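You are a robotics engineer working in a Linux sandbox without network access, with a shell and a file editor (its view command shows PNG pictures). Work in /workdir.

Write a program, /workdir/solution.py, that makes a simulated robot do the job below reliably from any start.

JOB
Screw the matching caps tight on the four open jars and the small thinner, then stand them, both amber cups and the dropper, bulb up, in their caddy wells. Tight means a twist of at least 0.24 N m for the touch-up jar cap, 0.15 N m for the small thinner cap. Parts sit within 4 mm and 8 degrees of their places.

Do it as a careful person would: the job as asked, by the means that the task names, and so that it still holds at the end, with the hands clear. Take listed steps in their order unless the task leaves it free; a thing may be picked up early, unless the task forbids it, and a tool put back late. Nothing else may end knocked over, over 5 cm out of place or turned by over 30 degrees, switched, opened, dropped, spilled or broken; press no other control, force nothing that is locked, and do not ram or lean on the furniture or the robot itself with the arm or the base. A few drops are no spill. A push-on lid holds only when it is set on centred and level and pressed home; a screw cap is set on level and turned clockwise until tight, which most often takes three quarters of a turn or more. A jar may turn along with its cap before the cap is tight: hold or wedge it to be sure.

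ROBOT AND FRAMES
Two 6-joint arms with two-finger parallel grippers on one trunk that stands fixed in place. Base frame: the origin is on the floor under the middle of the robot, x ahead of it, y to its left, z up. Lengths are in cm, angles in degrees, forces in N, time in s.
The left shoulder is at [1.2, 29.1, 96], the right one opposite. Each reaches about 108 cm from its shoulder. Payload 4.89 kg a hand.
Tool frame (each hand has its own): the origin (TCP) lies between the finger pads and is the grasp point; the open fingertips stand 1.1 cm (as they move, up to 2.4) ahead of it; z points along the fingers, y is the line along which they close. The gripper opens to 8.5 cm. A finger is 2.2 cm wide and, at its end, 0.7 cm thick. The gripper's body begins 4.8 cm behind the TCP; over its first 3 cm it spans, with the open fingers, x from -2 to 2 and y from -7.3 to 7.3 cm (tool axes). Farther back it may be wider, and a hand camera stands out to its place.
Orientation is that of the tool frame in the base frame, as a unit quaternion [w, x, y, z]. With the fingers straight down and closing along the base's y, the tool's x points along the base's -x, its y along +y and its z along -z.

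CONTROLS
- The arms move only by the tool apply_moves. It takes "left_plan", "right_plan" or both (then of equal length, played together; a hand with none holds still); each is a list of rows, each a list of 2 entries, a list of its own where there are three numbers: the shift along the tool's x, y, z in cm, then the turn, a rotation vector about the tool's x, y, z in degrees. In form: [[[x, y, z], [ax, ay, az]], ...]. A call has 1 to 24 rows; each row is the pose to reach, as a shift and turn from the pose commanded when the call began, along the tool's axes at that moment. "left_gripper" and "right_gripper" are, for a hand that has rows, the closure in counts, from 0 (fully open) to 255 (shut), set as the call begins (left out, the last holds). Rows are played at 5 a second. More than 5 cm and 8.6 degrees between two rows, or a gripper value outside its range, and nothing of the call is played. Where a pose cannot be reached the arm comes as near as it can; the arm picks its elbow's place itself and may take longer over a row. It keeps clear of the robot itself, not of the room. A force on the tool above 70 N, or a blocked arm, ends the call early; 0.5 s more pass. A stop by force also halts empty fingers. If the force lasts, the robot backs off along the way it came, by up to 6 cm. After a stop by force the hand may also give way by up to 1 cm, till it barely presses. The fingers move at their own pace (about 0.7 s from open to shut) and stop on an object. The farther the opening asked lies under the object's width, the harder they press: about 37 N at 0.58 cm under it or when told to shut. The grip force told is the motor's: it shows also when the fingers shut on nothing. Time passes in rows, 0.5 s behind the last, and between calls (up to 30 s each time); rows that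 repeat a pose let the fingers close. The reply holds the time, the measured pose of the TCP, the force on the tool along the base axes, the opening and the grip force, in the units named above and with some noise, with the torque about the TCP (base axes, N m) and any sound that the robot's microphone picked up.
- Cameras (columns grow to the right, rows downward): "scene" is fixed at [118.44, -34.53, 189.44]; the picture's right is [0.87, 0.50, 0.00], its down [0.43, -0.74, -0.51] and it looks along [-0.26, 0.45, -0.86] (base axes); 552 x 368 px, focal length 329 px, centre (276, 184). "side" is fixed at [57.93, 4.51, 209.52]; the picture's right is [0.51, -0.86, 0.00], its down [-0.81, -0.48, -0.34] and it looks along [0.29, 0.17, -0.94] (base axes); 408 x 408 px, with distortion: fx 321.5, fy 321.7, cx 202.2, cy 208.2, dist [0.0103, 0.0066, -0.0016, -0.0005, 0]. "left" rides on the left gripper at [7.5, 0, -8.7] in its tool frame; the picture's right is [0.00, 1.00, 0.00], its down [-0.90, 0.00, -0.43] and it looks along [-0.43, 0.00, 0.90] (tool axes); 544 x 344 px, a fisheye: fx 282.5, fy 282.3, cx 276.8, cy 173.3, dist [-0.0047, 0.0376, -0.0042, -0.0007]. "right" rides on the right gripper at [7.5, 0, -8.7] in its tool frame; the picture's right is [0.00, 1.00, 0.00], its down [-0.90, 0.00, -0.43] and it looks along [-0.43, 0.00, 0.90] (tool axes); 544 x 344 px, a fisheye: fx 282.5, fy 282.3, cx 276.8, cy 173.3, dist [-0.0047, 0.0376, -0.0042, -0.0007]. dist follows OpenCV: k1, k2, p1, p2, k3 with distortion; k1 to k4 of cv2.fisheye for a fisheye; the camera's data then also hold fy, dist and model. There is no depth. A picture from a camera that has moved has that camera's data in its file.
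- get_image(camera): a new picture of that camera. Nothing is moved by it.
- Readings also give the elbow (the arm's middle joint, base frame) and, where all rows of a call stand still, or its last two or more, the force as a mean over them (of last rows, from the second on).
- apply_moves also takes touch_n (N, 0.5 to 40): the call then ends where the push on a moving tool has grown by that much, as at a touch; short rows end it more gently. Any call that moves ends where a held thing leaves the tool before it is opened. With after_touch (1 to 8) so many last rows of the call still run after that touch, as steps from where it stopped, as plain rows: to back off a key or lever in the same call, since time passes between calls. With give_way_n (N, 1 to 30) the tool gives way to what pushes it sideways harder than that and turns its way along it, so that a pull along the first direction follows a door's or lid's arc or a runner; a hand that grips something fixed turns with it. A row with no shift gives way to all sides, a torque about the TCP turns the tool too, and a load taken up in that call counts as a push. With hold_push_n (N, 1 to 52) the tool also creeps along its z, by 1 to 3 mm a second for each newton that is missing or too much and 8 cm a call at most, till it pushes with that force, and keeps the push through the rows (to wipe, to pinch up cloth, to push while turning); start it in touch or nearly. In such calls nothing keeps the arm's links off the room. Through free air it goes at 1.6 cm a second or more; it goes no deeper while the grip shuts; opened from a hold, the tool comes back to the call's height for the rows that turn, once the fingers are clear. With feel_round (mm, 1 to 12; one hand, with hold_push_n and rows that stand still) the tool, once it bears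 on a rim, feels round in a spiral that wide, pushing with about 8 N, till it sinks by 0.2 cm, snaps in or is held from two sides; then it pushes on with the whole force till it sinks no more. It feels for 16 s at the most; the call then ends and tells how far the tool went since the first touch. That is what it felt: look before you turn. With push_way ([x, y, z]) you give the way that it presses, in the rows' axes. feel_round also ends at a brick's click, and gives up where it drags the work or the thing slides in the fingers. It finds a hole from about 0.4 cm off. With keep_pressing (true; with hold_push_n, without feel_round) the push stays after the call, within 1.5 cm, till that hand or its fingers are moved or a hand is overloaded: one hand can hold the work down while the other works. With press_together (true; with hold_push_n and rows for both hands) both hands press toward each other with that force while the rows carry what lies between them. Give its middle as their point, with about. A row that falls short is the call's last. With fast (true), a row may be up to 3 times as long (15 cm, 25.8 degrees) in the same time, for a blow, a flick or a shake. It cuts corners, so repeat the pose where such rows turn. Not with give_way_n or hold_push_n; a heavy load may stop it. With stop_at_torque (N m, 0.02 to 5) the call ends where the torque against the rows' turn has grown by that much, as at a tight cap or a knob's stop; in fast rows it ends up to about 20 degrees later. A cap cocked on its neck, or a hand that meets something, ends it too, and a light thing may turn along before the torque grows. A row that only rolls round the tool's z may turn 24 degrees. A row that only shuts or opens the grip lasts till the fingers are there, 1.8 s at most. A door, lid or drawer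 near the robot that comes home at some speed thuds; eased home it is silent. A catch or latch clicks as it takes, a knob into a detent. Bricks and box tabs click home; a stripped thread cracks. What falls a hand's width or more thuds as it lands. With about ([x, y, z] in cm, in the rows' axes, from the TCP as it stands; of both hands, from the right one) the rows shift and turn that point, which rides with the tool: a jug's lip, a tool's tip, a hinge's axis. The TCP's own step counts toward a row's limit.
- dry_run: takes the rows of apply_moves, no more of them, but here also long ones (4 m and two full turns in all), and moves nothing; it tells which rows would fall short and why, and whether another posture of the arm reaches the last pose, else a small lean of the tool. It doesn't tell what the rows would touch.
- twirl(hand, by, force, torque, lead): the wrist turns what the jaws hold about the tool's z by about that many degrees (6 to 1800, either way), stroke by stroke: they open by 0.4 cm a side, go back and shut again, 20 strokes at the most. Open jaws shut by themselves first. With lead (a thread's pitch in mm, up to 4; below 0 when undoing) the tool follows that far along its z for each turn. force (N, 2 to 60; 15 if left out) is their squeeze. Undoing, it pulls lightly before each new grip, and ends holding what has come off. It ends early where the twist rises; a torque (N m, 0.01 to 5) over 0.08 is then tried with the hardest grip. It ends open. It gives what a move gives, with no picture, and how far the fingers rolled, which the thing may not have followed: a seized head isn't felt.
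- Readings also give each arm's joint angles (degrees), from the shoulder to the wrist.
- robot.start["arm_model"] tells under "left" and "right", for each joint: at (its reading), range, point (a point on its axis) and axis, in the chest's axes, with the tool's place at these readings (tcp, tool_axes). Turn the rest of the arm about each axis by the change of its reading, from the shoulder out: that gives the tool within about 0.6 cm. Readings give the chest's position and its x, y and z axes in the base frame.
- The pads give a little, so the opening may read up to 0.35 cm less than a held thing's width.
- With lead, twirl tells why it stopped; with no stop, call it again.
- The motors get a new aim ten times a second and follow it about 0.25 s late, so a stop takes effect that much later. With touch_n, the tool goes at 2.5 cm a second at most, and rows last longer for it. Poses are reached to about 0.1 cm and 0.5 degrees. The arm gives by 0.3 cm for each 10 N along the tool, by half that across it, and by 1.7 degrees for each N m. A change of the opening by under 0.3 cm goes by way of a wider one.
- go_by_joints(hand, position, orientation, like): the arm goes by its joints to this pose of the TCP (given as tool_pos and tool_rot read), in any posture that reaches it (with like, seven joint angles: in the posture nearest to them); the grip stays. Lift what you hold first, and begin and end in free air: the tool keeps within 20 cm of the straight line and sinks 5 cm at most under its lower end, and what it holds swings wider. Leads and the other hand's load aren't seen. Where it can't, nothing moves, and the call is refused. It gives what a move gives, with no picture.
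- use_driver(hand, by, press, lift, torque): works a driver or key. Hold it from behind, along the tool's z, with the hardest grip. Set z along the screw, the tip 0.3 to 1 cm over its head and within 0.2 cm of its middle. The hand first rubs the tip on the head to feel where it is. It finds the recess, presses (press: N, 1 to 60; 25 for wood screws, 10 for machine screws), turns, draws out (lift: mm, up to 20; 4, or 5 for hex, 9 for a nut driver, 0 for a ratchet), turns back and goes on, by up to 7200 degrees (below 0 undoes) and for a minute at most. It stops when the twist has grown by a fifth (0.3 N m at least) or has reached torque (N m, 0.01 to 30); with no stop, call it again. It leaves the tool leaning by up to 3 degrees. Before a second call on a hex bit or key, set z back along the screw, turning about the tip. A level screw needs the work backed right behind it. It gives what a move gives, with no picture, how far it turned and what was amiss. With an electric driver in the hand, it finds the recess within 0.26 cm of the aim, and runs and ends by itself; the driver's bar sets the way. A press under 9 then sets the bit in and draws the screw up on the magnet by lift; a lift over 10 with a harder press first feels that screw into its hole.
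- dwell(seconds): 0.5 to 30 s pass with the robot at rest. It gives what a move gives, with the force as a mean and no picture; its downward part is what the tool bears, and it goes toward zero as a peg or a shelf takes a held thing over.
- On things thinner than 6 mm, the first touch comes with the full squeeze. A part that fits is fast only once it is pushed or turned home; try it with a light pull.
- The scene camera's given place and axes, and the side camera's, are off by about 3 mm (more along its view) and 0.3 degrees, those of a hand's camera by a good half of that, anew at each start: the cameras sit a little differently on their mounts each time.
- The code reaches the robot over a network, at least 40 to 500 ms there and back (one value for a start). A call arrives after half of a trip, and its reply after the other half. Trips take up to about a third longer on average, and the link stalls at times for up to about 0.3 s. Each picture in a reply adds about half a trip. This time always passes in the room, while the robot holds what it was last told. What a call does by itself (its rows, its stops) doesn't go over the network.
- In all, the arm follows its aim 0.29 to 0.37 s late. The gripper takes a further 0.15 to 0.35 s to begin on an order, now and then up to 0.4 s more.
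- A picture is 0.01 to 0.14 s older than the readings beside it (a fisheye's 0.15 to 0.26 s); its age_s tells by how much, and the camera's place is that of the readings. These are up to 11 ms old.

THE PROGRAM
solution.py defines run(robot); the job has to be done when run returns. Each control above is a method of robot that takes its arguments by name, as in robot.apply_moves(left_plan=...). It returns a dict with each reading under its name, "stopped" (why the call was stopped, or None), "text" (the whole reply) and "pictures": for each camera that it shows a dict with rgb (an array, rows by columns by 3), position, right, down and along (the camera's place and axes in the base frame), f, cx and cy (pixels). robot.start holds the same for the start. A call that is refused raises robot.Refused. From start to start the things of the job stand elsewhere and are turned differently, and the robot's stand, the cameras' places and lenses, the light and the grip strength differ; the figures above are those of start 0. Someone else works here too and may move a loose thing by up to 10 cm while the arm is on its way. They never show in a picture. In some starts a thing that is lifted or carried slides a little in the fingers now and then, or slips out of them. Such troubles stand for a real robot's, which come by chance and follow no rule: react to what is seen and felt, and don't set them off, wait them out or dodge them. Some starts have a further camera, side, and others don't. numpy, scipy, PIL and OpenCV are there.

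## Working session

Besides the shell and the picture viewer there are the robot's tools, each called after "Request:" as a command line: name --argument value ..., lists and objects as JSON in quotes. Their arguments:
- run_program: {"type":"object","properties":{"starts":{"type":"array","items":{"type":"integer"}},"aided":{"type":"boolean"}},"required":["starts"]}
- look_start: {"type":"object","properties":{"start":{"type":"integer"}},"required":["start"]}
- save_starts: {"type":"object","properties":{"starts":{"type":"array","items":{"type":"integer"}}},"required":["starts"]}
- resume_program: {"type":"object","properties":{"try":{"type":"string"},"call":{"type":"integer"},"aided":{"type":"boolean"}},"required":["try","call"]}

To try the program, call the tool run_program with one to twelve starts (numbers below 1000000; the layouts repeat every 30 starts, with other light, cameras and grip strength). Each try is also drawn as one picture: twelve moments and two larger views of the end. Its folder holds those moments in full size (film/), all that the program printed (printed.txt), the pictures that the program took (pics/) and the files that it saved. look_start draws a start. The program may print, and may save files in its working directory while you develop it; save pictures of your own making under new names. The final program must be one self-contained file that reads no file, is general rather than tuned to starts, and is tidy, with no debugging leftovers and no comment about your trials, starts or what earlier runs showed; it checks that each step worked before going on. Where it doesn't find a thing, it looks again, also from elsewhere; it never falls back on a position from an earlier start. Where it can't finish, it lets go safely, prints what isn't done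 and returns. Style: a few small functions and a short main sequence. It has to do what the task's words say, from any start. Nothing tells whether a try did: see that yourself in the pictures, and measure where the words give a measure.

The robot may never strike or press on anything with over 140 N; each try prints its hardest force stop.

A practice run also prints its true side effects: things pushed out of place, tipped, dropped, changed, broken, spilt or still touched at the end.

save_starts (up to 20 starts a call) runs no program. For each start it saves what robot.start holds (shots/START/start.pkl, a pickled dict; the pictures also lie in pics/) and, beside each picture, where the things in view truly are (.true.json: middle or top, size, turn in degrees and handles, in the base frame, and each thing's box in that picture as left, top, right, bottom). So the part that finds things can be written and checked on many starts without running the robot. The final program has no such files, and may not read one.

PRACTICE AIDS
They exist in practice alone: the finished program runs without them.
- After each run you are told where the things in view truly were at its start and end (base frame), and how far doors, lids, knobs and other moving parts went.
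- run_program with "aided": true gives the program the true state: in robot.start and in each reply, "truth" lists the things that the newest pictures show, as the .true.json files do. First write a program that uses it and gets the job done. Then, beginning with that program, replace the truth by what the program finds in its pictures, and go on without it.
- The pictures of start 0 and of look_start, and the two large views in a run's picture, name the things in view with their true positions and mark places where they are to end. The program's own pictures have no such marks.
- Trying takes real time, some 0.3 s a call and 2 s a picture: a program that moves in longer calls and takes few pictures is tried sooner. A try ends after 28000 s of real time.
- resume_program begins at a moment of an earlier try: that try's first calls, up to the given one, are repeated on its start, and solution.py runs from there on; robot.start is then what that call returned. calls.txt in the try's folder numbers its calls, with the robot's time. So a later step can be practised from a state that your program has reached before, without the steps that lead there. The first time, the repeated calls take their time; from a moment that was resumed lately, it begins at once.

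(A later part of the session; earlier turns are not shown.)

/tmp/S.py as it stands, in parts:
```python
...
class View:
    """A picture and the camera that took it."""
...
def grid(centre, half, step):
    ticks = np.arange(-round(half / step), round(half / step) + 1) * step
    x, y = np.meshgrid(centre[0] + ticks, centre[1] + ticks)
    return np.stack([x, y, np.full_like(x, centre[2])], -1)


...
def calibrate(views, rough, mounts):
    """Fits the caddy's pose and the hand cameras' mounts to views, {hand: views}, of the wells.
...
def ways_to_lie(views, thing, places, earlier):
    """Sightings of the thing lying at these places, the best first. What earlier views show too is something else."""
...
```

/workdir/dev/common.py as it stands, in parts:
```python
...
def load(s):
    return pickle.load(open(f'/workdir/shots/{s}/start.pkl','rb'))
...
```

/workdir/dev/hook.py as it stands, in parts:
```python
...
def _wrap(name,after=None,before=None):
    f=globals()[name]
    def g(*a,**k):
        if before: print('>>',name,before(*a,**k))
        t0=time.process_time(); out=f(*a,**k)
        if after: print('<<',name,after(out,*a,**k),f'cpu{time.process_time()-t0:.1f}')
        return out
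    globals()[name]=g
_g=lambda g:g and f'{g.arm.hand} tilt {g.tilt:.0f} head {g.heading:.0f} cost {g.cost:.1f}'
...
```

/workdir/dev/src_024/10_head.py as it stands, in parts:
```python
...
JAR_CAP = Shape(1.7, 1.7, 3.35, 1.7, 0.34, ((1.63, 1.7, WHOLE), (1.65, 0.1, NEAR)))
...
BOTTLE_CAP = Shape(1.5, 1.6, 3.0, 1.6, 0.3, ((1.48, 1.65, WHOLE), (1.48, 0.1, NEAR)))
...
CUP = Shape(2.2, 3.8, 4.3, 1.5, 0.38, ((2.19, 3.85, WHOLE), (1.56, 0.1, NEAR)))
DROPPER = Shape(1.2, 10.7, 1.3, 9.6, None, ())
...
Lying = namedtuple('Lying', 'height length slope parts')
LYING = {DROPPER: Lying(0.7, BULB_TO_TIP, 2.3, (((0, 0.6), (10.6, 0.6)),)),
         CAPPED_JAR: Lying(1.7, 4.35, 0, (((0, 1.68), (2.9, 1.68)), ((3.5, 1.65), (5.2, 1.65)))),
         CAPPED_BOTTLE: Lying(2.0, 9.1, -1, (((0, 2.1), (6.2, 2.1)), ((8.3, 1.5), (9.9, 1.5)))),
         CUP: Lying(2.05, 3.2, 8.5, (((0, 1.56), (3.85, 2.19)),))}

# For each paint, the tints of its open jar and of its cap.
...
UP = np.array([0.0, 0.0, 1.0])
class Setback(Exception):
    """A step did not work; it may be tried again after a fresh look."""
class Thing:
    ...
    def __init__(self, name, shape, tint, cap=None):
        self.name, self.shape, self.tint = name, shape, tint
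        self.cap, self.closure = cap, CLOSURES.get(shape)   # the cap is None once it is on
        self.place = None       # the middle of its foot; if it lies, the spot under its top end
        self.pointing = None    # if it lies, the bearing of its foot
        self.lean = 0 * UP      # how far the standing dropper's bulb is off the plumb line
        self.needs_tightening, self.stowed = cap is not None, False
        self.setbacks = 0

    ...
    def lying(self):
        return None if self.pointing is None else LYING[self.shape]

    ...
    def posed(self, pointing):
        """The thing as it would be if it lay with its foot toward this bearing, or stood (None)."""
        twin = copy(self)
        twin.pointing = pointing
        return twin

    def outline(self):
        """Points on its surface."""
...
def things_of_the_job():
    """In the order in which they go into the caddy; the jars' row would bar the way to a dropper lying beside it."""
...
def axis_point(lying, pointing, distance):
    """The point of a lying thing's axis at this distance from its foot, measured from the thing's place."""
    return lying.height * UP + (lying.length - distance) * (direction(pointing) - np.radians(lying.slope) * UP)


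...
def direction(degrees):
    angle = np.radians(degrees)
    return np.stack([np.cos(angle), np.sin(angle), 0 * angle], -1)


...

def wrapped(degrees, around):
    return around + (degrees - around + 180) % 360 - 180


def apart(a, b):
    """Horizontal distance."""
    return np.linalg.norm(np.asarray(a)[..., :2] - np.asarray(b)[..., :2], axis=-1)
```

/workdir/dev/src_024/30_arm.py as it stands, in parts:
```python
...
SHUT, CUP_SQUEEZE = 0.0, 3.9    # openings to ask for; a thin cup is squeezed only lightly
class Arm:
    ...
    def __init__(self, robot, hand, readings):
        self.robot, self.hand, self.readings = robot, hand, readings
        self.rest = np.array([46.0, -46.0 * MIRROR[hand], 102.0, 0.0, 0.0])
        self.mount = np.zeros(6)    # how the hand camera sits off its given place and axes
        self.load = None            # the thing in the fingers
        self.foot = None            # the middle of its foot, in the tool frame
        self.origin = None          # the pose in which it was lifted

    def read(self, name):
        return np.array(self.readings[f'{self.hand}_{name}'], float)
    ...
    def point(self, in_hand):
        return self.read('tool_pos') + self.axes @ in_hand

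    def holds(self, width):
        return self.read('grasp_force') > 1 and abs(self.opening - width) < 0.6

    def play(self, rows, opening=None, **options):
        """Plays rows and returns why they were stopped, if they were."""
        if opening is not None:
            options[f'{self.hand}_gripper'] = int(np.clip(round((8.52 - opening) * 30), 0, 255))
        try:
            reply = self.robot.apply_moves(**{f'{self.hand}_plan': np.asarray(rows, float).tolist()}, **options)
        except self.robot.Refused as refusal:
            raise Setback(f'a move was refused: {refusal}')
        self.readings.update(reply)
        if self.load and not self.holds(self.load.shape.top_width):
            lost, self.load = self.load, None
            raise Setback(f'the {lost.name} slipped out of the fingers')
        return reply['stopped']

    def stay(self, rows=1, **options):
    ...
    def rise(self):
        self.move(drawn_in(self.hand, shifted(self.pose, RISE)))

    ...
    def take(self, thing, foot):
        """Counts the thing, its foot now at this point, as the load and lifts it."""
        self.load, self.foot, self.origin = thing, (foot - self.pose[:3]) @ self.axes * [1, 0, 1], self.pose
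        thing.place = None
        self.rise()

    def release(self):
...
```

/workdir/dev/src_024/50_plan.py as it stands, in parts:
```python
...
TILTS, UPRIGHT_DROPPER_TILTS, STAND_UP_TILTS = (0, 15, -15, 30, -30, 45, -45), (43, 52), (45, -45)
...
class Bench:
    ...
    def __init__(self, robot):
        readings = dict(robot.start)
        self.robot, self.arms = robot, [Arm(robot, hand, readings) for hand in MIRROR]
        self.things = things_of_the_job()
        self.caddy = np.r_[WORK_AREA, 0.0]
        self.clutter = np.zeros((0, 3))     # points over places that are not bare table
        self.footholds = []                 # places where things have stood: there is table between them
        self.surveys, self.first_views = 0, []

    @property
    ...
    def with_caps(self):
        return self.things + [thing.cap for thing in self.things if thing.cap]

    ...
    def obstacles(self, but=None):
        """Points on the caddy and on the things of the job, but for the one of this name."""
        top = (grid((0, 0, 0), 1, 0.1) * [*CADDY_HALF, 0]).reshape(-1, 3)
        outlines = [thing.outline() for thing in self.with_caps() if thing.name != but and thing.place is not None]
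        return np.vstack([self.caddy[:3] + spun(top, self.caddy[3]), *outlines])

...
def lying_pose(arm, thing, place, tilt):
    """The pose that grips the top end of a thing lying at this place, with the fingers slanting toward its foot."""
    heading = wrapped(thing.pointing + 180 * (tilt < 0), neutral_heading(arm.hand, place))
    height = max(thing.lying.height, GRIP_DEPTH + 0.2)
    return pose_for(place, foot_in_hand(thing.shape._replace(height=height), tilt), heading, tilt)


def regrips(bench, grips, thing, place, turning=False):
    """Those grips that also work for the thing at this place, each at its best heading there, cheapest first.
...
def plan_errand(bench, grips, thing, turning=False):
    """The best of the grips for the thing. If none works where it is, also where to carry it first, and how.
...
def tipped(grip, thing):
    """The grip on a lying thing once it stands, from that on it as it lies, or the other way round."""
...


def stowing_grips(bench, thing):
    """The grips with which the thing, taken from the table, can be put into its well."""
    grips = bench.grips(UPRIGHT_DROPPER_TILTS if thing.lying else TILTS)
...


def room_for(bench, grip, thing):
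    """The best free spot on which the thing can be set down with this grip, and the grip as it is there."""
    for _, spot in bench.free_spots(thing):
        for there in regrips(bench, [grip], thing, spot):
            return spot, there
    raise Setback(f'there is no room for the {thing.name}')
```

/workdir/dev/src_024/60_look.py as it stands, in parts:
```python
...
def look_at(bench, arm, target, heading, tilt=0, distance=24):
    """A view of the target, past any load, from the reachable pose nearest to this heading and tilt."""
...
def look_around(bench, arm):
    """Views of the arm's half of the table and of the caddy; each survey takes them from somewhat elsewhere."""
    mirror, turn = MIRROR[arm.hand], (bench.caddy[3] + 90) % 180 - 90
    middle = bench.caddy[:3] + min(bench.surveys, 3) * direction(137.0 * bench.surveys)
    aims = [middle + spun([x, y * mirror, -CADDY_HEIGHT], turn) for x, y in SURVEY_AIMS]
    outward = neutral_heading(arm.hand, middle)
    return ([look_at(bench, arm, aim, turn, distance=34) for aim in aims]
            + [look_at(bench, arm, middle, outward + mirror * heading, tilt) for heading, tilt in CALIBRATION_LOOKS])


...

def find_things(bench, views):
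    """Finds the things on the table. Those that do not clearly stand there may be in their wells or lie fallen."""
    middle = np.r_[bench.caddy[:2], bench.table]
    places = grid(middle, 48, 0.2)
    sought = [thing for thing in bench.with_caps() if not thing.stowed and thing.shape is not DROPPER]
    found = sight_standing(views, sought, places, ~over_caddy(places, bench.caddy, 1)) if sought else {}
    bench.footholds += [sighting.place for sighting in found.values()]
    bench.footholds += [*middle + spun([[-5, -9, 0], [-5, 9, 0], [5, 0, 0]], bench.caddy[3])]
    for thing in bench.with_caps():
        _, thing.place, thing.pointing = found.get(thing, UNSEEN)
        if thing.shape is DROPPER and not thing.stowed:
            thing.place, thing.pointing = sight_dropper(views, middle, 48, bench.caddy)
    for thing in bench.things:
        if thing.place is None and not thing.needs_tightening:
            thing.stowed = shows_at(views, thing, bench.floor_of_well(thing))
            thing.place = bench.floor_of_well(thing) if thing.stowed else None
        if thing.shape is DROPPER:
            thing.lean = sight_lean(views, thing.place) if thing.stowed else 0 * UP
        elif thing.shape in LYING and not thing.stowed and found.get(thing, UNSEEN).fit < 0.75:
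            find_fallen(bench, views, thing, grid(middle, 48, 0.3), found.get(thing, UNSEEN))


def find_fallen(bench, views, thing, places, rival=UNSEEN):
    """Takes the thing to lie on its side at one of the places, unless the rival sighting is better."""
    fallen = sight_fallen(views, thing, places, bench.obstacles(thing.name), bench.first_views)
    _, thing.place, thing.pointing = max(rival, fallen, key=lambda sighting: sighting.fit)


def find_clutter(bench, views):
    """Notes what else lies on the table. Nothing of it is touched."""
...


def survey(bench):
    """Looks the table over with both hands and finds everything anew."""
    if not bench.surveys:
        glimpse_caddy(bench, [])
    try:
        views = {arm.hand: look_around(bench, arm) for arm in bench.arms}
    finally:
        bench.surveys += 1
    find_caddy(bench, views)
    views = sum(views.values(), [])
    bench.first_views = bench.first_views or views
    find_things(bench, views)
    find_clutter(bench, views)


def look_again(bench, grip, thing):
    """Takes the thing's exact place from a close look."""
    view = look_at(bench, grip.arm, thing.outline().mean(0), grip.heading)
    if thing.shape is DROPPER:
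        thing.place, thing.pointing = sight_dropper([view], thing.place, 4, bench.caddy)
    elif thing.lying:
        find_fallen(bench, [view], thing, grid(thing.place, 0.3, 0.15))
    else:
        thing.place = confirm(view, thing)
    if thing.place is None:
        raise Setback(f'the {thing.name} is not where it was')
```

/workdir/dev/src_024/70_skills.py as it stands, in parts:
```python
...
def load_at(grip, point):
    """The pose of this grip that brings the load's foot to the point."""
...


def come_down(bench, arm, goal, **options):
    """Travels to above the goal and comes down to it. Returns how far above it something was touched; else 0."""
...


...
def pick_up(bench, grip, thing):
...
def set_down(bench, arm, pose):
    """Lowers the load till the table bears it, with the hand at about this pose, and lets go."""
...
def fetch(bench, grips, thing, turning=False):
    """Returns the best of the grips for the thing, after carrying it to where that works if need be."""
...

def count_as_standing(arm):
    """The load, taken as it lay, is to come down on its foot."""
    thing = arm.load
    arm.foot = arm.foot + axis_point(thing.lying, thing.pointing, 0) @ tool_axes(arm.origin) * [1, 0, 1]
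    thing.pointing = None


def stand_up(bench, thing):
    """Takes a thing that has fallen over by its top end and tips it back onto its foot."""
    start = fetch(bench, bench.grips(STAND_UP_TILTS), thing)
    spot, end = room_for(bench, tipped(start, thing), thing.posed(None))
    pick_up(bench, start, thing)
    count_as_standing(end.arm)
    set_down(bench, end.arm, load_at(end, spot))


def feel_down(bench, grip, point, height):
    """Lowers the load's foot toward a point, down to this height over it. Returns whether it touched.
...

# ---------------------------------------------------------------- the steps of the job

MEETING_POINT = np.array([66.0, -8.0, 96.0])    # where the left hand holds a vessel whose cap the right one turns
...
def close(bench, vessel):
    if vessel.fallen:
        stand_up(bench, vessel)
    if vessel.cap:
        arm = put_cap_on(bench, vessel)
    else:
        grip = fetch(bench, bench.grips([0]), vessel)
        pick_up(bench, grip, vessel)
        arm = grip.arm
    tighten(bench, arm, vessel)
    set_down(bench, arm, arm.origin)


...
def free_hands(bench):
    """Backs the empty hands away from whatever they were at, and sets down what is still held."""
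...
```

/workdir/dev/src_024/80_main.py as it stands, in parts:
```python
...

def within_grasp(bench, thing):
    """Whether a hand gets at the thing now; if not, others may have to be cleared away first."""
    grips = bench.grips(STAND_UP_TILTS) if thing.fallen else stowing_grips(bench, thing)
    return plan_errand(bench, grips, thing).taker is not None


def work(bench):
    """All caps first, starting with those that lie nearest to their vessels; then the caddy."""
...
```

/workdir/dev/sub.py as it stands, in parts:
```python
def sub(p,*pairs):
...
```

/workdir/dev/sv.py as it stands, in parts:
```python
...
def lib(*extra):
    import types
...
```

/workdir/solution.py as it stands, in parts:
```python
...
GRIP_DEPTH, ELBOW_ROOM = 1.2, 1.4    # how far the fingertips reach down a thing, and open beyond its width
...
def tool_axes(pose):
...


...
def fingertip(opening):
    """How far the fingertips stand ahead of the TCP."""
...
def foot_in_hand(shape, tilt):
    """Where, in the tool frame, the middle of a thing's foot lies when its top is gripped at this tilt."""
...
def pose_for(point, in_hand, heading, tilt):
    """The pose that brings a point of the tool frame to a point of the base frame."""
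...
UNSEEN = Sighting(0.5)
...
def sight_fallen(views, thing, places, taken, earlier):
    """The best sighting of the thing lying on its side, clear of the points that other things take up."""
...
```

View /tmp/a.png

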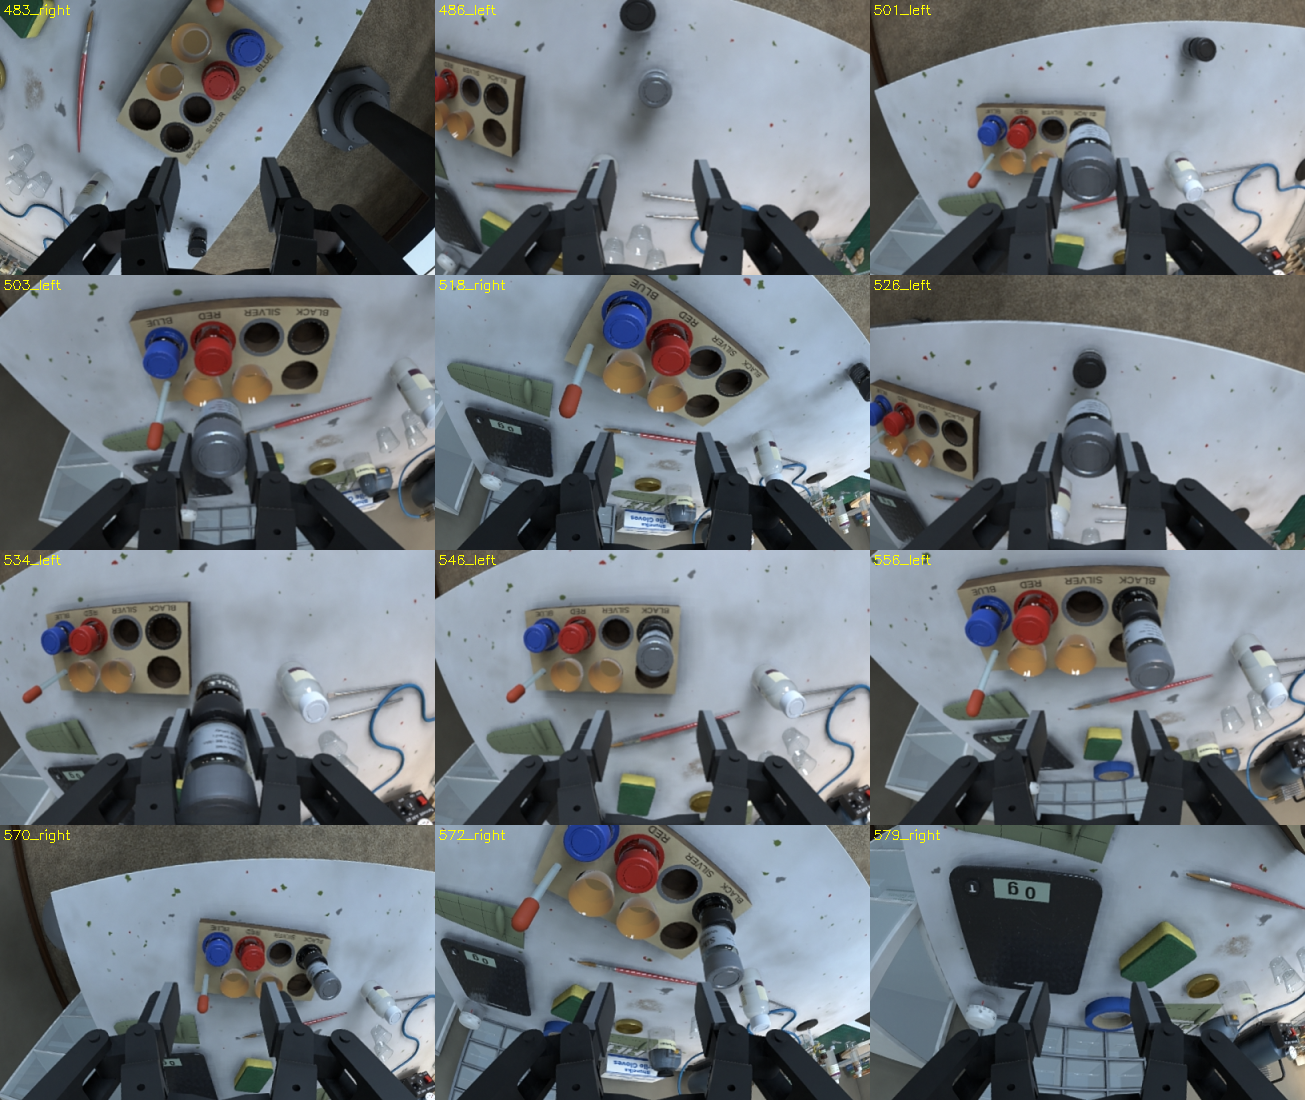

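View /tmp/b.png

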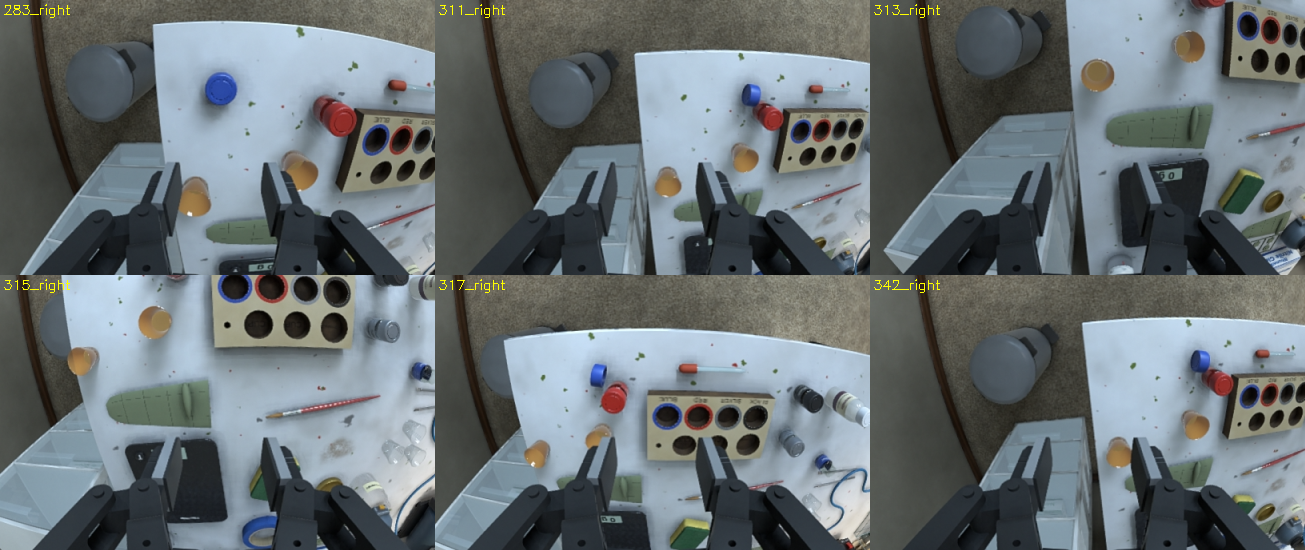

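```bash
cd /workdir && cat dev/sv.py dev/exp_topple.py dev/mkexp.sh dev/inject_drop.py && python3 - <<'E'
import sys; sys.path.insert(0,'dev')
from sub import sub
sub('src/10_head.py',
("""         CUP: Lying(2.05, 3.2, 8.5, (((0, 1.56), (3.85, 2.19)),))}
""","""         CUP: Lying(2.05, 3.2, 8.5, (((0, 1.56), (3.85, 2.19)),)),
         JAR_CAP: Lying(1.67, 0.85, 0, (((0, 1.67), (1.7, 1.67)),)),
         BOTTLE_CAP: Lying(1.5, 0.8, 0, (((0, 1.5), (1.6, 1.5)),))}
"""))
E
cat > dev/cap1.py <<'E'
import sys,json,time; sys.path.insert(0,'dev')
from sv import *
S=lib()
def pic(d,n):
    f=glob.glob(f'runs/{d}/pics/{n:03d}_*.png')[0]; p=json.load(open(f[:-3]+'json')); p['rgb']=cv2.imread(f)[...,::-1]; return f.split('_')[-1][:-4],p
def survey(d,ns,caddy):
    V={'left':[],'right':[]}
    for n in ns: h,p=pic(d,n); V[h].append(S.View(p))
    c,m,a=S.calibrate(V,caddy,{h:np.zeros(6) for h in V}); return c,V['left']+V['right']
if __name__=='__main__':
    d='027_start215'; c0=np.array([78,-1.5,76.4,0])
    c,V0=survey(d,[5,8,10,12,15,17,20,24,26,28,31,33,35,38],c0)
    c,V1=survey(d,[295,297,299,301,303,305,308,311,313,315,317,319,321,323],c0)
    cap=S.things_of_the_job()[3].cap; t=time.time()
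    W=S.ways_to_lie(V1,cap,S.grid([78,-1.5,74],48,0.3),V0); print(time.time()-t)
    for w in W[:6]: print(w, S.ways_to_lie(V1,cap,S.grid(w.place,.6,.1),V0)[:1])
E
python3 dev/cap1.py
```

```text
import pickle,glob,sys,time,numpy as np,cv2
np.set_printoptions(suppress=True,linewidth=200,precision=2)
def lib(*extra):
    import types
    m=types.ModuleType('S'); src=''.join(open(f).read() for f in sorted(glob.glob('/workdir/src/*.py'))+list(extra)); open('/tmp/S.py','w').write(src); exec(compile(src,'/tmp/S.py','exec'),m.__dict__); return m
def label(T):
    out={}; cnt={}
    for t in T:
        n=t['name']; k=cnt[n]=cnt.get(n,-1)+1
        col=('black','silver','red','blue')
        name={'touch-up jar':lambda:col[k]+' jar','touch-up jar cap':lambda:col[k]+' cap','small thinner bottle':lambda:'thinner','small thinner cap':lambda:'thinner cap',
              'amber measuring cup':lambda:('first cup','second cup')[k],'paint dropper':lambda:'dropper','paint caddy':lambda:'caddy'}.get(n,lambda:n+str(k))()
        out[name]=t
    return out
def surveys(S,pat='009'):
    for d in sorted(glob.glob(f'/workdir/runs/{pat}_start*')):
        caddy,mounts=pickle.load(open(d+'/cal.pkl','rb')); st=pickle.load(open(d+'/start.pkl','rb'))
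        sh=[pickle.load(open(f,'rb')) for f in sorted(glob.glob(d+'/shot_*survey.pkl'))]
        yield d.split('/')[-1],caddy,[S.View(s['pic'],mounts[s['cam']]) for s in sh],label(st['truth']),mounts
def surveys12(S,pat='012',first_only=True):
    """(name, caddy, views, labelled start truth, shots) for the surveys of full runs"""
    import re
    for d in sorted(glob.glob(f'/workdir/runs/{pat}_start*')):
        st=pickle.load(open(d+'/start.pkl','rb')); fs=sorted(glob.glob(d+'/shot_*.pkl')); groups=[]; cur=[]
        for i,f in enumerate(fs):
            if 'look_around' in f: cur.append(f)
            if len(cur)==14: groups.append((cur,fs[min(i+1,len(fs)-1)])); cur=[]
        for k,(g,nxt) in enumerate(groups[:1] if first_only else groups):
            sh=[pickle.load(open(f,'rb')) for f in g]
            n=pickle.load(open(nxt,'rb'))
            mounts={s['cam']:s['mount'] for s in sh}
            caddy,mounts,_=S.calibrate({h:[S.View(s['pic']) for s in sh if s['cam']==h] for h in mounts},n['caddy'],mounts) if k==0 else (sh[0]['caddy'],mounts,0)
            yield d.split('/')[-1]+f'#{k}',caddy,[S.View(s['pic'],mounts[s['cam']]) for s in sh],label(st['truth']) if st.get('truth') else None,sh


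# ---- development: once all caps are on, lay some things on their sides and turn the dropper
_stow=stow; _T=[0]
def stow(bench,thing):
    if _T[0]: return _stow(bench,thing)
    _T[0]=1; rng=np.random.default_rng(int(abs(bench.robot.start['left_tool_pos'][0])*1000)+int(bench.caddy[0]*100))
    for i in (rng.integers(2),rng.integers(3,7),rng.choice([0,1,7,7,3,4,5,6])):
        t=bench.things[i]
        if t.lying: continue
        try:
            g=fetch(bench,bench.grips((-45,)),t); a=g.arm
            for _ in range(40):
                p=rng.uniform(0,360); tilt=45-LYING[t.shape].slope
                try: spot,there=room_for(bench,g._replace(tilt=tilt),t.posed(p)); break
                except Setback: pass
            pick_up(bench,g,t); L=LYING[t.shape]
            come_down(bench,a,pose_for(spot+axis_point(L,p,0)-UP,a.foot,there.heading,tilt)); a.release(); t.place,t.pointing=spot,p
            print('Setback (exp) laid',t.name,spot.round(),round(p))
        except Setback as s: print('Setback (exp)',s); free_hands(bench)
    t=bench.things[2]; g=regrips(bench,bench.grips((0,)),t,t.place)[0]; p=rng.uniform(0,360)
    spot,there=room_for(bench,g,t.posed(p)); pick_up(bench,g,t); set_down(bench,g.arm,load_at(there,spot)); raise Setback(f'(exp) dropper points {round(p)}')
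#!/bin/bash
# mkexp.sh file 'extra python'
cd /workdir; cat src/*.py $1 > solution.py; echo "$2" >> solution.py; python3 -m py_compile solution.py; rm -rf __pycache__


# ---- development: let chosen loads go in mid-flight
_cross=cross_over; _D={'left':DROPS,'rng':None,'n':0}
def cross_over(bench,arm,goal,**o):
    if _D['rng'] is None: _D['rng']=np.random.default_rng(int(abs(bench.robot.start['left_tool_pos'][0])*1000)+int(bench.caddy[0]*100)+SEED)
    t=arm.load; rng=_D['rng']
    if t and not t.cap and not t.setbacks and _D['left'] and apart(arm.pose,goal)>6 and not getattr(t,'_d',0) and WHICH(t) and rng.random()<CHANCE:
        height=bench.table+TALLEST+arm.hang
        way=[drawn_in(arm.hand,raised(p,height)) for p in (arm.pose,goal)]
        poses=way_between(way[0],way[1],LADEN.step,LADEN.turn); k=int(rng.uniform(0,.5)*len(poses))
        at=poses[min(k+2,len(poses)-1),:3]; own=spun(at-bench.caddy[:3],-((bench.caddy[3]+90)%180-90))
        if not over_caddy(at,bench.caddy,4) and own[0]>-7 and own[1]>-24:
            _D['left']-=1; t._d=1; print('Setback (injected) drop',t.name,t.needs_tightening,poses[k][:3])
            arm.move(way[0],*poses[:k],pace=LADEN)
            arm.follow([*poses[k:],poses[-1],poses[-1]],fast=True,opening=arm.opening+1.5)
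    _cross(bench,arm,goal,**o)
32.06127643585205
Sighting(fit=np.float64(1.2612661041053892), place=array([ 69.3, -18.9,  74. ]), pointing=np.float64(84.0000000000012)) [Sighting(fit=np.float64(1.5713295080847947), place=array([ 69.4, -18.8,  74. ]), pointing=np.float64(79.99999999999545))]
Sighting(fit=np.float64(-0.06412424768629493), place=array([93.3, 39.3, 74. ]), pointing=np.float64(120.0000000000017)) [Sighting(fit=np.float64(-0.052366814271835704), place=array([93.3, 39.3, 74. ]), pointing=np.float64(115.9999999999934))]
Sighting(fit=np.float64(-0.13832810952849195), place=array([ 63.6, -42. ,  74. ]), pointing=np.float64(24.00000000000034)) [Sighting(fit=np.float64(-0.0660714319243505), place=array([ 63.6, -41.9,  74. ]), pointing=np.float64(204.0000000000029))]
Sighting(fit=np.float64(-0.2528552601013173), place=array([81.3, 13.5, 74. ]), pointing=np.float64(12.00000000000017)) [Sighting(fit=np.float64(-0.1995570223855042), place=array([81.2, 13.5, 74. ]), pointing=np.float64(0.0))]
Sighting(fit=np.float64(-0.32589507603414014), place=array([ 66. , -37.5,  74. ]), pointing=np.float64(144.00000000000205)) [Sighting(fit=np.float64(-0.31541562580831006), place=array([ 66. , -37.5,  74. ]), pointing=np.float64(323.9999999999816))]
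Sighting(fit=np.float64(-0.3640598497585805), place=array([ 78.3, -40.5,  74. ]), pointing=np.float64(168.0000000000024)) [Sighting(fit=np.float64(-0.33120021390006094), place=array([ 78.2, -40.5,  74. ]), pointing=np.float64(167.99999999999045))]
```

```bash
cd /workdir && python3 - <<'E'
import sys; sys.path.insert(0,'dev')
from sub import sub
sub('src/10_head.py',
("""        self.needs_tightening, self.stowed = cap is not None, False
""","""        self.tumbled = False    # whether it may have landed upside down
        self.needs_tightening, self.stowed = cap is not None, False
"""),
("""def wrapped(degrees, around):
    return around + (degrees - around + 180) % 360 - 180
""","""def wrapped(degrees, around, period=360):
    return around + (degrees - around + period / 2) % period - period / 2
"""))
sub('src/30_arm.py',
("""        self.origin = None          # the pose in which it was lifted
""","""        self.origin = None          # the pose in which it was lifted
        self.load_width = None      # the opening at which it is held
"""),
("""        if self.load and not self.holds(self.load.shape.top_width):
            lost, self.load = self.load, None
            raise Setback(f'the {lost.name} slipped out of the fingers')
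        return reply['stopped']
""","""        if self.load and not self.holds(self.load_width):
            raise self.slip()
        return reply['stopped']

    def slip(self):
        \"\"\"Tells what has become of a load that no longer feels right: the fingers close on it anew, or on nothing.\"\"\"
        self.readings.update(self.robot.dwell(seconds=3))
        thing, self.load_width = self.load, self.opening
        thing.tumbled = True
        if self.opening < 0.3 or not self.holds(self.opening):
            self.load = None
        return Setback(f'the {thing.name} slipped {"in" if self.load else "out of"} the fingers')
"""),
("""        thing.place = None
        self.rise()
""","""        self.load_width, thing.place = self.opening, None
        self.rise()
"""))
sub('src/50_plan.py',
("""        self.surveys, self.first_views = 0, []
""","""        self.surveys, self.first_views, self.first_clutter = 0, [], None
"""),
("""    height = max(thing.lying.height, GRIP_DEPTH + 0.2)
    return pose_for(place, foot_in_hand(thing.shape._replace(height=height), tilt), heading, tilt)
""","""    height = max(thing.lying.height, GRIP_DEPTH + 0.2)
    back = max(0, 2.7 * abs(np.sin(np.radians(tilt))) - thing.lying.length)     # keeps the fingertips short of the foot
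    in_hand = foot_in_hand(thing.shape._replace(height=height), tilt)
    return pose_for(place - back * direction(thing.pointing), in_hand, heading, tilt)
"""),
("""def room_for(bench, grip, thing):""","""def within_grasp(bench, thing):
    \"\"\"Whether a hand gets at the thing now; if not, others may have to be cleared away first.\"\"\"
    grips = bench.grips(STAND_UP_TILTS) if thing.fallen else stowing_grips(bench, thing)
    return plan_errand(bench, grips, thing).taker is not None


def room_for(bench, grip, thing):"""))
sub('src/80_main.py',
("""def within_grasp(bench, thing):
    \"\"\"Whether a hand gets at the thing now; if not, others may have to be cleared away first.\"\"\"
    grips = bench.grips(STAND_UP_TILTS) if thing.fallen else stowing_grips(bench, thing)
    return plan_errand(bench, grips, thing).taker is not None


""",""))
sub('src/60_look.py',
("(bench.caddy[3] + 90) % 180 - 90","wrapped(bench.caddy[3], 0, 180)"),
("""        elif thing.shape in LYING and not thing.stowed and found.get(thing, UNSEEN).fit < 0.75:
            find_fallen(bench, views, thing, grid(middle, 48, 0.3), found.get(thing, UNSEEN))
""","""    for thing in sought if bench.first_views else ():
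        if thing.shape in LYING and not thing.stowed and found.get(thing, UNSEEN).fit < 0.75:
            find_fallen(bench, views, thing, grid(middle, 48, 0.3), found.get(thing, UNSEEN))
"""),
("""    fallen = sight_fallen(views, thing, places, bench.obstacles(thing.name), bench.first_views)
""","""    taken = np.vstack([bench.obstacles(thing.name), bench.first_clutter])
    fallen = sight_fallen(views, thing, places, taken, bench.first_views)
"""),
("""    bench.first_views = bench.first_views or views
    find_things(bench, views)
    find_clutter(bench, views)
""","""    find_things(bench, views)
    find_clutter(bench, views)
    if not bench.first_views:
        bench.first_views, bench.first_clutter = views, bench.clutter
"""),
("""    view = look_at(bench, grip.arm, thing.outline().mean(0), grip.heading)
    if thing.shape is DROPPER:""","""    view, pointing = look_at(bench, grip.arm, thing.outline().mean(0), grip.heading), thing.pointing
    if thing.shape is DROPPER:"""),
("""        raise Setback(f'the {thing.name} is not where it was')
""","""        raise Setback(f'the {thing.name} is not where it was')
    if thing.fallen:
        thing.pointing = wrapped(thing.pointing, pointing, 180)     # a cap's two ends look alike
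"""))
sub('src/70_skills.py',
("""def count_as_standing(arm):
    \"\"\"The load, taken as it lay, is to come down on its foot.\"\"\"
    thing = arm.load
    arm.foot = arm.foot + axis_point(thing.lying, thing.pointing, 0) @ tool_axes(arm.origin) * [1, 0, 1]
    thing.pointing = None


def stand_up(bench, thing):
    \"\"\"Takes a thing that has fallen over by its top end and tips it back onto its foot.\"\"\"
    start = fetch(bench, bench.grips(STAND_UP_TILTS), thing)
    spot, end = room_for(bench, tipped(start, thing), thing.posed(None))
    pick_up(bench, start, thing)
    count_as_standing(end.arm)
    set_down(bench, end.arm, load_at(end, spot))


""","""def count_as_standing(arm):
    \"\"\"The load, taken as it lay, is to come down on its foot.\"\"\"
    thing = arm.load
    arm.foot = arm.foot + axis_point(thing.lying, thing.pointing, 0) @ tool_axes(arm.origin) * [1, 0, 1]
    thing.pointing = None


"""),
("""# ---------------------------------------------------------------- the steps of the job
""","""# ---------------------------------------------------------------- righting what has fallen

def make_room(bench, thing):
    \"\"\"Carries the things of the job that stand close by this one to free spots.\"\"\"
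    loose = [other for other in bench.with_caps() if other is not thing and other.place is not None]
    for other in loose:
        grips = not other.stowed and regrips(bench, bench.grips(), other, other.place)
        if grips and apart(other.outline(), thing.place).min() < 4.5:
            spot, end = room_for(bench, grips[0], other)
            pick_up(bench, grips[0], other)
            set_down(bench, end.arm, load_at(end, spot))


def stand_up(bench, thing):
    \"\"\"Takes a thing that has fallen over by its top end and tips it back onto its foot.\"\"\"
    if not within_grasp(bench, thing):
        make_room(bench, thing)
    start = fetch(bench, bench.grips(STAND_UP_TILTS), thing)
    spot, end = room_for(bench, tipped(start, thing), thing.posed(None))
    pick_up(bench, start, thing)
    count_as_standing(end.arm)
    set_down(bench, end.arm, load_at(end, spot))


def is_upside_down(bench, grip, cap):
    \"\"\"Feels the cap's middle with a corner of the shut fingertips, which sinks in only at the open end.\"\"\"
    look_again(bench, grip, cap)
    top, corner = cap.place + cap.shape.height * UP, np.array([1.1 * np.sign(grip.tilt), 0, fingertip(SHUT)])
    come_down(bench, grip.arm, pose_for(top - 0.8 * UP, corner, grip.heading, grip.tilt), opening=SHUT)
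    sunk = top[2] - grip.arm.point(corner)[2]
    grip.arm.rise()
    return sunk > 0.45


def lay_down(bench, start, cap):
    \"\"\"Tips a cap that is upside down onto its rim, from where a second tip brings it onto its open end.\"\"\"
    spot, end = room_for(bench, start._replace(tilt=-start.tilt), cap.posed(90))
    pick_up(bench, start, cap)
    end.arm.foot -= axis_point(LYING[cap.shape], 90, 0) @ tool_axes(load_at(end, spot)) * [1, 0, 1]
    set_down(bench, end.arm, load_at(end, spot))
    cap.pointing = -90


def turn_right_way_up(bench, cap):
    for _ in range(3):
        cap.tumbled = True
        if cap.fallen:
            stand_up(bench, cap)
        grip = fetch(bench, bench.grips(STAND_UP_TILTS), cap)
        cap.tumbled = is_upside_down(bench, grip, cap)
        if not cap.tumbled:
            return
        lay_down(bench, grip, cap)
    raise Setback(f'the {cap.name} does not come right way up')


# ---------------------------------------------------------------- the steps of the job
"""),
("""    if vessel.cap:
        arm = put_cap_on""","""    if vessel.cap and (vessel.cap.tumbled or vessel.cap.fallen):
        turn_right_way_up(bench, vessel.cap)
    if vessel.cap:
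        arm = put_cap_on"""))
E
cat >> dev/hook.py <<'E'
_wrap('is_upside_down',after=lambda o,b,g,c:(c.name,o,_g(g))); _wrap('lay_down',before=lambda b,g,c:c.name); _wrap('make_room',before=lambda b,t:t.name)
E
cat > dev/exp_caps.py <<'E'


# ---- development: put the caps on their rims or upside down, right them, and stop (or go on)
_work=work; _T=[0]
def _lay(bench,t,p,beside=None):
    g=fetch(bench,bench.grips(STAND_UP_TILTS),t)
    spot,end=room_for(bench,g._replace(tilt=-g.tilt),t.posed(p)); pick_up(bench,g,t)
    end.arm.foot-=axis_point(LYING[t.shape],p,0)@tool_axes(load_at(end,spot))*[1,0,1]
    set_down(bench,end.arm,load_at(end,spot)); t.pointing=p
def work(bench):
    caps=[t.cap for t in bench.things if t.cap]
    if _T[0]:
        if not GO_ON:
            for c in caps:
                if c.place is None: print('Setback (exp) unseen',c.name)
                elif c.tumbled or c.fallen: turn_right_way_up(bench,c)
            for t in bench.things: t.setbacks=9
            raise Setback('(exp) end')
        return _work(bench)
    _T[0]=1; rng=np.random.default_rng(int(bench.caddy[0]*100)); k=int(bench.caddy[0]>CUT)
    for i,t in enumerate(caps):
        try:
            for _ in range(20):
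                p=rng.uniform(0,360)
                try: _lay(bench,t,p); break
                except Setback as s:
                    if 'no room' not in str(s): raise
            if (i+k)%2: t.pointing=p+180; stand_up(bench,t); t.tumbled=True
            print('Setback (exp)',t.name,'inverted' if t.tumbled else 'rim',t.place.round(1),round(p))
        except Setback as s: print('Setback (exp)',s); free_hands(bench)
    raise Setback('(exp) set')
E
awk 'length>120{print FILENAME":"FNR": "length}' src/*.py
cat src/*.py dev/hook.py dev/exp_caps.py > solution.py; echo "GO_ON=False; CUT=81" >> solution.py; python3 -m py_compile solution.py; rm -rf __pycache__
```

```text
(no output)
```

Request:
run_program --starts '[5,6]' --aided true

```text
start 5: the program ran to its end; ended at 212 s after 117 calls; force stops 0; side effects: none; picture: runs/028_start5/film.png
truly, at the start (base frame, cm): paint caddy middle [78.0, -1.5, 75.2], turned -90.0 degrees; touch-up jar middle [71.6, 15.0, 76.4], turned 169.0 degrees; touch-up jar middle [80.3, 14.1, 76.4], turned -98.0 degrees; touch-up jar middle [73.4, 32.6, 76.4], turned 9.0 degrees; touch-up jar middle [87.1, 26.5, 76.4], turned -78.0 degrees; small thinner bottle middle [71.9, 23.6, 78.8], turned -177.0 degrees; amber measuring cup middle [79.6, -19.3, 75.9], turned -33.0 degrees; amber measuring cup middle [83.6, -32.1, 75.9], turned 65.0 degrees; paint dropper middle [68.5, -1.8, 74.5], turned -5.0 degrees; touch-up jar cap middle [87.6, 1.6, 74.8], turned -66.0 degrees; touch-up jar cap middle [72.4, -16.0, 74.8], turned -99.0 degrees; touch-up jar cap middle [72.9, -22.9, 74.8], turned -71.0 degrees; touch-up jar cap middle [70.2, -28.7, 74.8], turned -178.0 degrees; small thinner cap middle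 [76.7, -29.7, 74.8], turned -88.0 degrees; left model wing middle [93.2, -22.0, 74.7], turned -90.0 degrees; kitchen scale tare button middle [101.8, -26.1, 75.9], slid to -0.0 (shut 0.0, open 0.2)
truly, at the end (base frame, cm): paint caddy middle [78.0, -1.5, 75.2], turned -90.0 degrees; touch-up jar middle [71.6, 15.0, 76.4], turned 169.0 degrees; touch-up jar middle [80.3, 14.1, 76.4], turned -98.0 degrees; touch-up jar middle [73.4, 32.6, 76.4], turned 9.0 degrees; touch-up jar middle [87.1, 26.5, 76.4], turned -78.0 degrees; small thinner bottle middle [71.9, 23.6, 78.8], turned -177.0 degrees; amber measuring cup middle [79.6, -19.3, 75.9], turned -33.0 degrees; amber measuring cup middle [83.6, -32.1, 75.9], turned 65.0 degrees; paint dropper middle [68.5, -1.8, 74.5], turned -5.0 degrees; touch-up jar cap middle [87.6, 1.6, 74.8], turned -66.0 degrees; touch-up jar cap middle [72.4, -16.0, 74.8], turned -99.0 degrees; touch-up jar cap middle [72.9, -22.9, 74.8], turned -71.0 degrees; touch-up jar cap middle [70.2, -28.6, 74.8], turned -178.0 degrees; small thinner cap middle [76.7, -29.7, 74.8], turned -88.0 degrees
truly, parts that move: kitchen scale tare button slides from 0 (shut) to 2 (open) mm: -0 at the start, -0 to -0 on the way, -0 at the end
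Setback (exp) a move was refused: row 1 steps farther than a row can; nothing moved
Setback: the left hand did not arrive: it fell short.
Setback: (exp) end.
Not done: the first cup does not stand upright in its well.
Not done: the second cup does not stand upright in its well.
Not done: the dropper does not stand upright in its well.
Not done: the blue jar is not closed tight.
Not done: the blue jar does not stand upright in its well.
Not done: the red jar is not closed tight.
Not done: the red jar does not stand upright in its well.
Not done: the silver jar is not closed tight.
Not done: the silver jar does not stand upright in its well.
Not done: the black jar is not closed tight.
Not done: the black jar does not stand upright in its well.
Not done: the thinner is not closed tight.
Not done: the thinner does not stand upright in its well.
clock 212.1 surveys 3 dabs 0 twists []

start 6: the program ran to its end; ended at 1472 s after 708 calls; force stops 0; side effects: none; picture: runs/028_start6/film.png
truly, at the start (base frame, cm): paint caddy middle [83.8, 13.0, 75.2], turned -90.0 degrees; touch-up jar middle [92.6, 28.6, 76.4], turned 149.0 degrees; touch-up jar middle [73.2, 43.7, 76.4], turned -112.0 degrees; touch-up jar middle [85.8, -1.3, 76.4], turned -124.0 degrees; touch-up jar middle [73.2, 26.9, 76.4], turned 149.0 degrees; small thinner bottle middle [80.9, 40.4, 78.8], turned 0.0 degrees; amber measuring cup middle [81.2, -16.0, 75.9], turned -100.0 degrees; amber measuring cup middle [89.6, -17.9, 75.9], turned 91.0 degrees; paint dropper middle [73.5, 13.2, 74.5], turned -5.0 degrees; touch-up jar cap middle [96.5, 6.6, 74.8], turned 116.0 degrees; touch-up jar cap middle [77.3, -2.2, 74.8], turned 48.0 degrees; touch-up jar cap middle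 [73.1, -12.1, 74.8], turned -117.0 degrees; touch-up jar cap middle [85.8, -8.6, 74.8], turned 43.0 degrees; small thinner cap middle [93.2, 14.9, 74.8], turned 97.0 degrees
truly, at the end (base frame, cm): paint caddy middle [83.8, 13.0, 75.2], turned -90.0 degrees; touch-up jar middle [92.6, 28.6, 76.4], turned 149.0 degrees; touch-up jar middle [73.2, 43.7, 76.4], turned -112.0 degrees; touch-up jar middle [85.8, -1.3, 76.4], turned -124.0 degrees; touch-up jar middle [73.2, 26.9, 76.4], turned 149.0 degrees; small thinner bottle middle [80.9, 40.4, 78.8], turned 0.0 degrees; amber measuring cup middle [81.2, -16.0, 75.9], turned -100.0 degrees; amber measuring cup middle [89.6, -17.9, 75.9], turned 91.0 degrees; paint dropper middle [73.5, 13.2, 74.5], turned -5.0 degrees; touch-up jar cap middle [80.7, -8.2, 74.8], turned 118.0 degrees; touch-up jar cap middle [73.4, 0.9, 74.8], turned -8.0 degrees; touch-up jar cap middle [73.4, -9.6, 74.8], turned -125.0 degrees; touch-up jar cap middle [94.2, 16.0, 74.8], turned -50.0 degrees; small thinner cap middle [73.2, 35.4, 74.8], turned 120.0 degrees
truly, parts that move: kitchen scale tare button slides from 0 (shut) to 2 (open) mm: -0 at the start, -0 to -0 on the way, -0 at the end
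Setback (exp) blue cap inverted [79.4 -9.5 74. ] 264
Setback (exp) red cap rim [73.3 -9.5 74. ] 332
Setback (exp) silver cap inverted [76.2 -2.1 74. ] 342
Setback (exp) black cap rim [73.4  2.4 74. ] 300
Setback (exp) no hand gets at the thinner cap
Setback: (exp) set.
Setback: the blue cap is not where it was.
Setback: the blue cap is not where it was.
Setback: the blue cap is not where it was.
Setback: the blue cap is not where it was.
Setback: the blue cap is not where it was.
Setback: the blue cap is not where it was.
Setback: the blue cap is not where it was.
Setback: the silver cap is not where it was.
Setback: no hand gets at the thinner cap.
Setback: (exp) end.
Not done: the first cup does not stand upright in its well.
Not done: the second cup does not stand upright in its well.
Not done: the dropper does not stand upright in its well.
Not done: the blue jar is not closed tight.
Not done: the blue jar does not stand upright in its well.
Not done: the red jar is not closed tight.
Not done: the red jar does not stand upright in its well.
Not done: the silver jar is not closed tight.
Not done: the silver jar does not stand upright in its well.
Not done: the black jar is not closed tight.
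Not done: the black jar does not stand upright in its well.
Not done: the thinner is not closed tight.
Not done: the thinner does not stand upright in its well.
clock 1471.8 surveys 12 dabs 0 twists []
```

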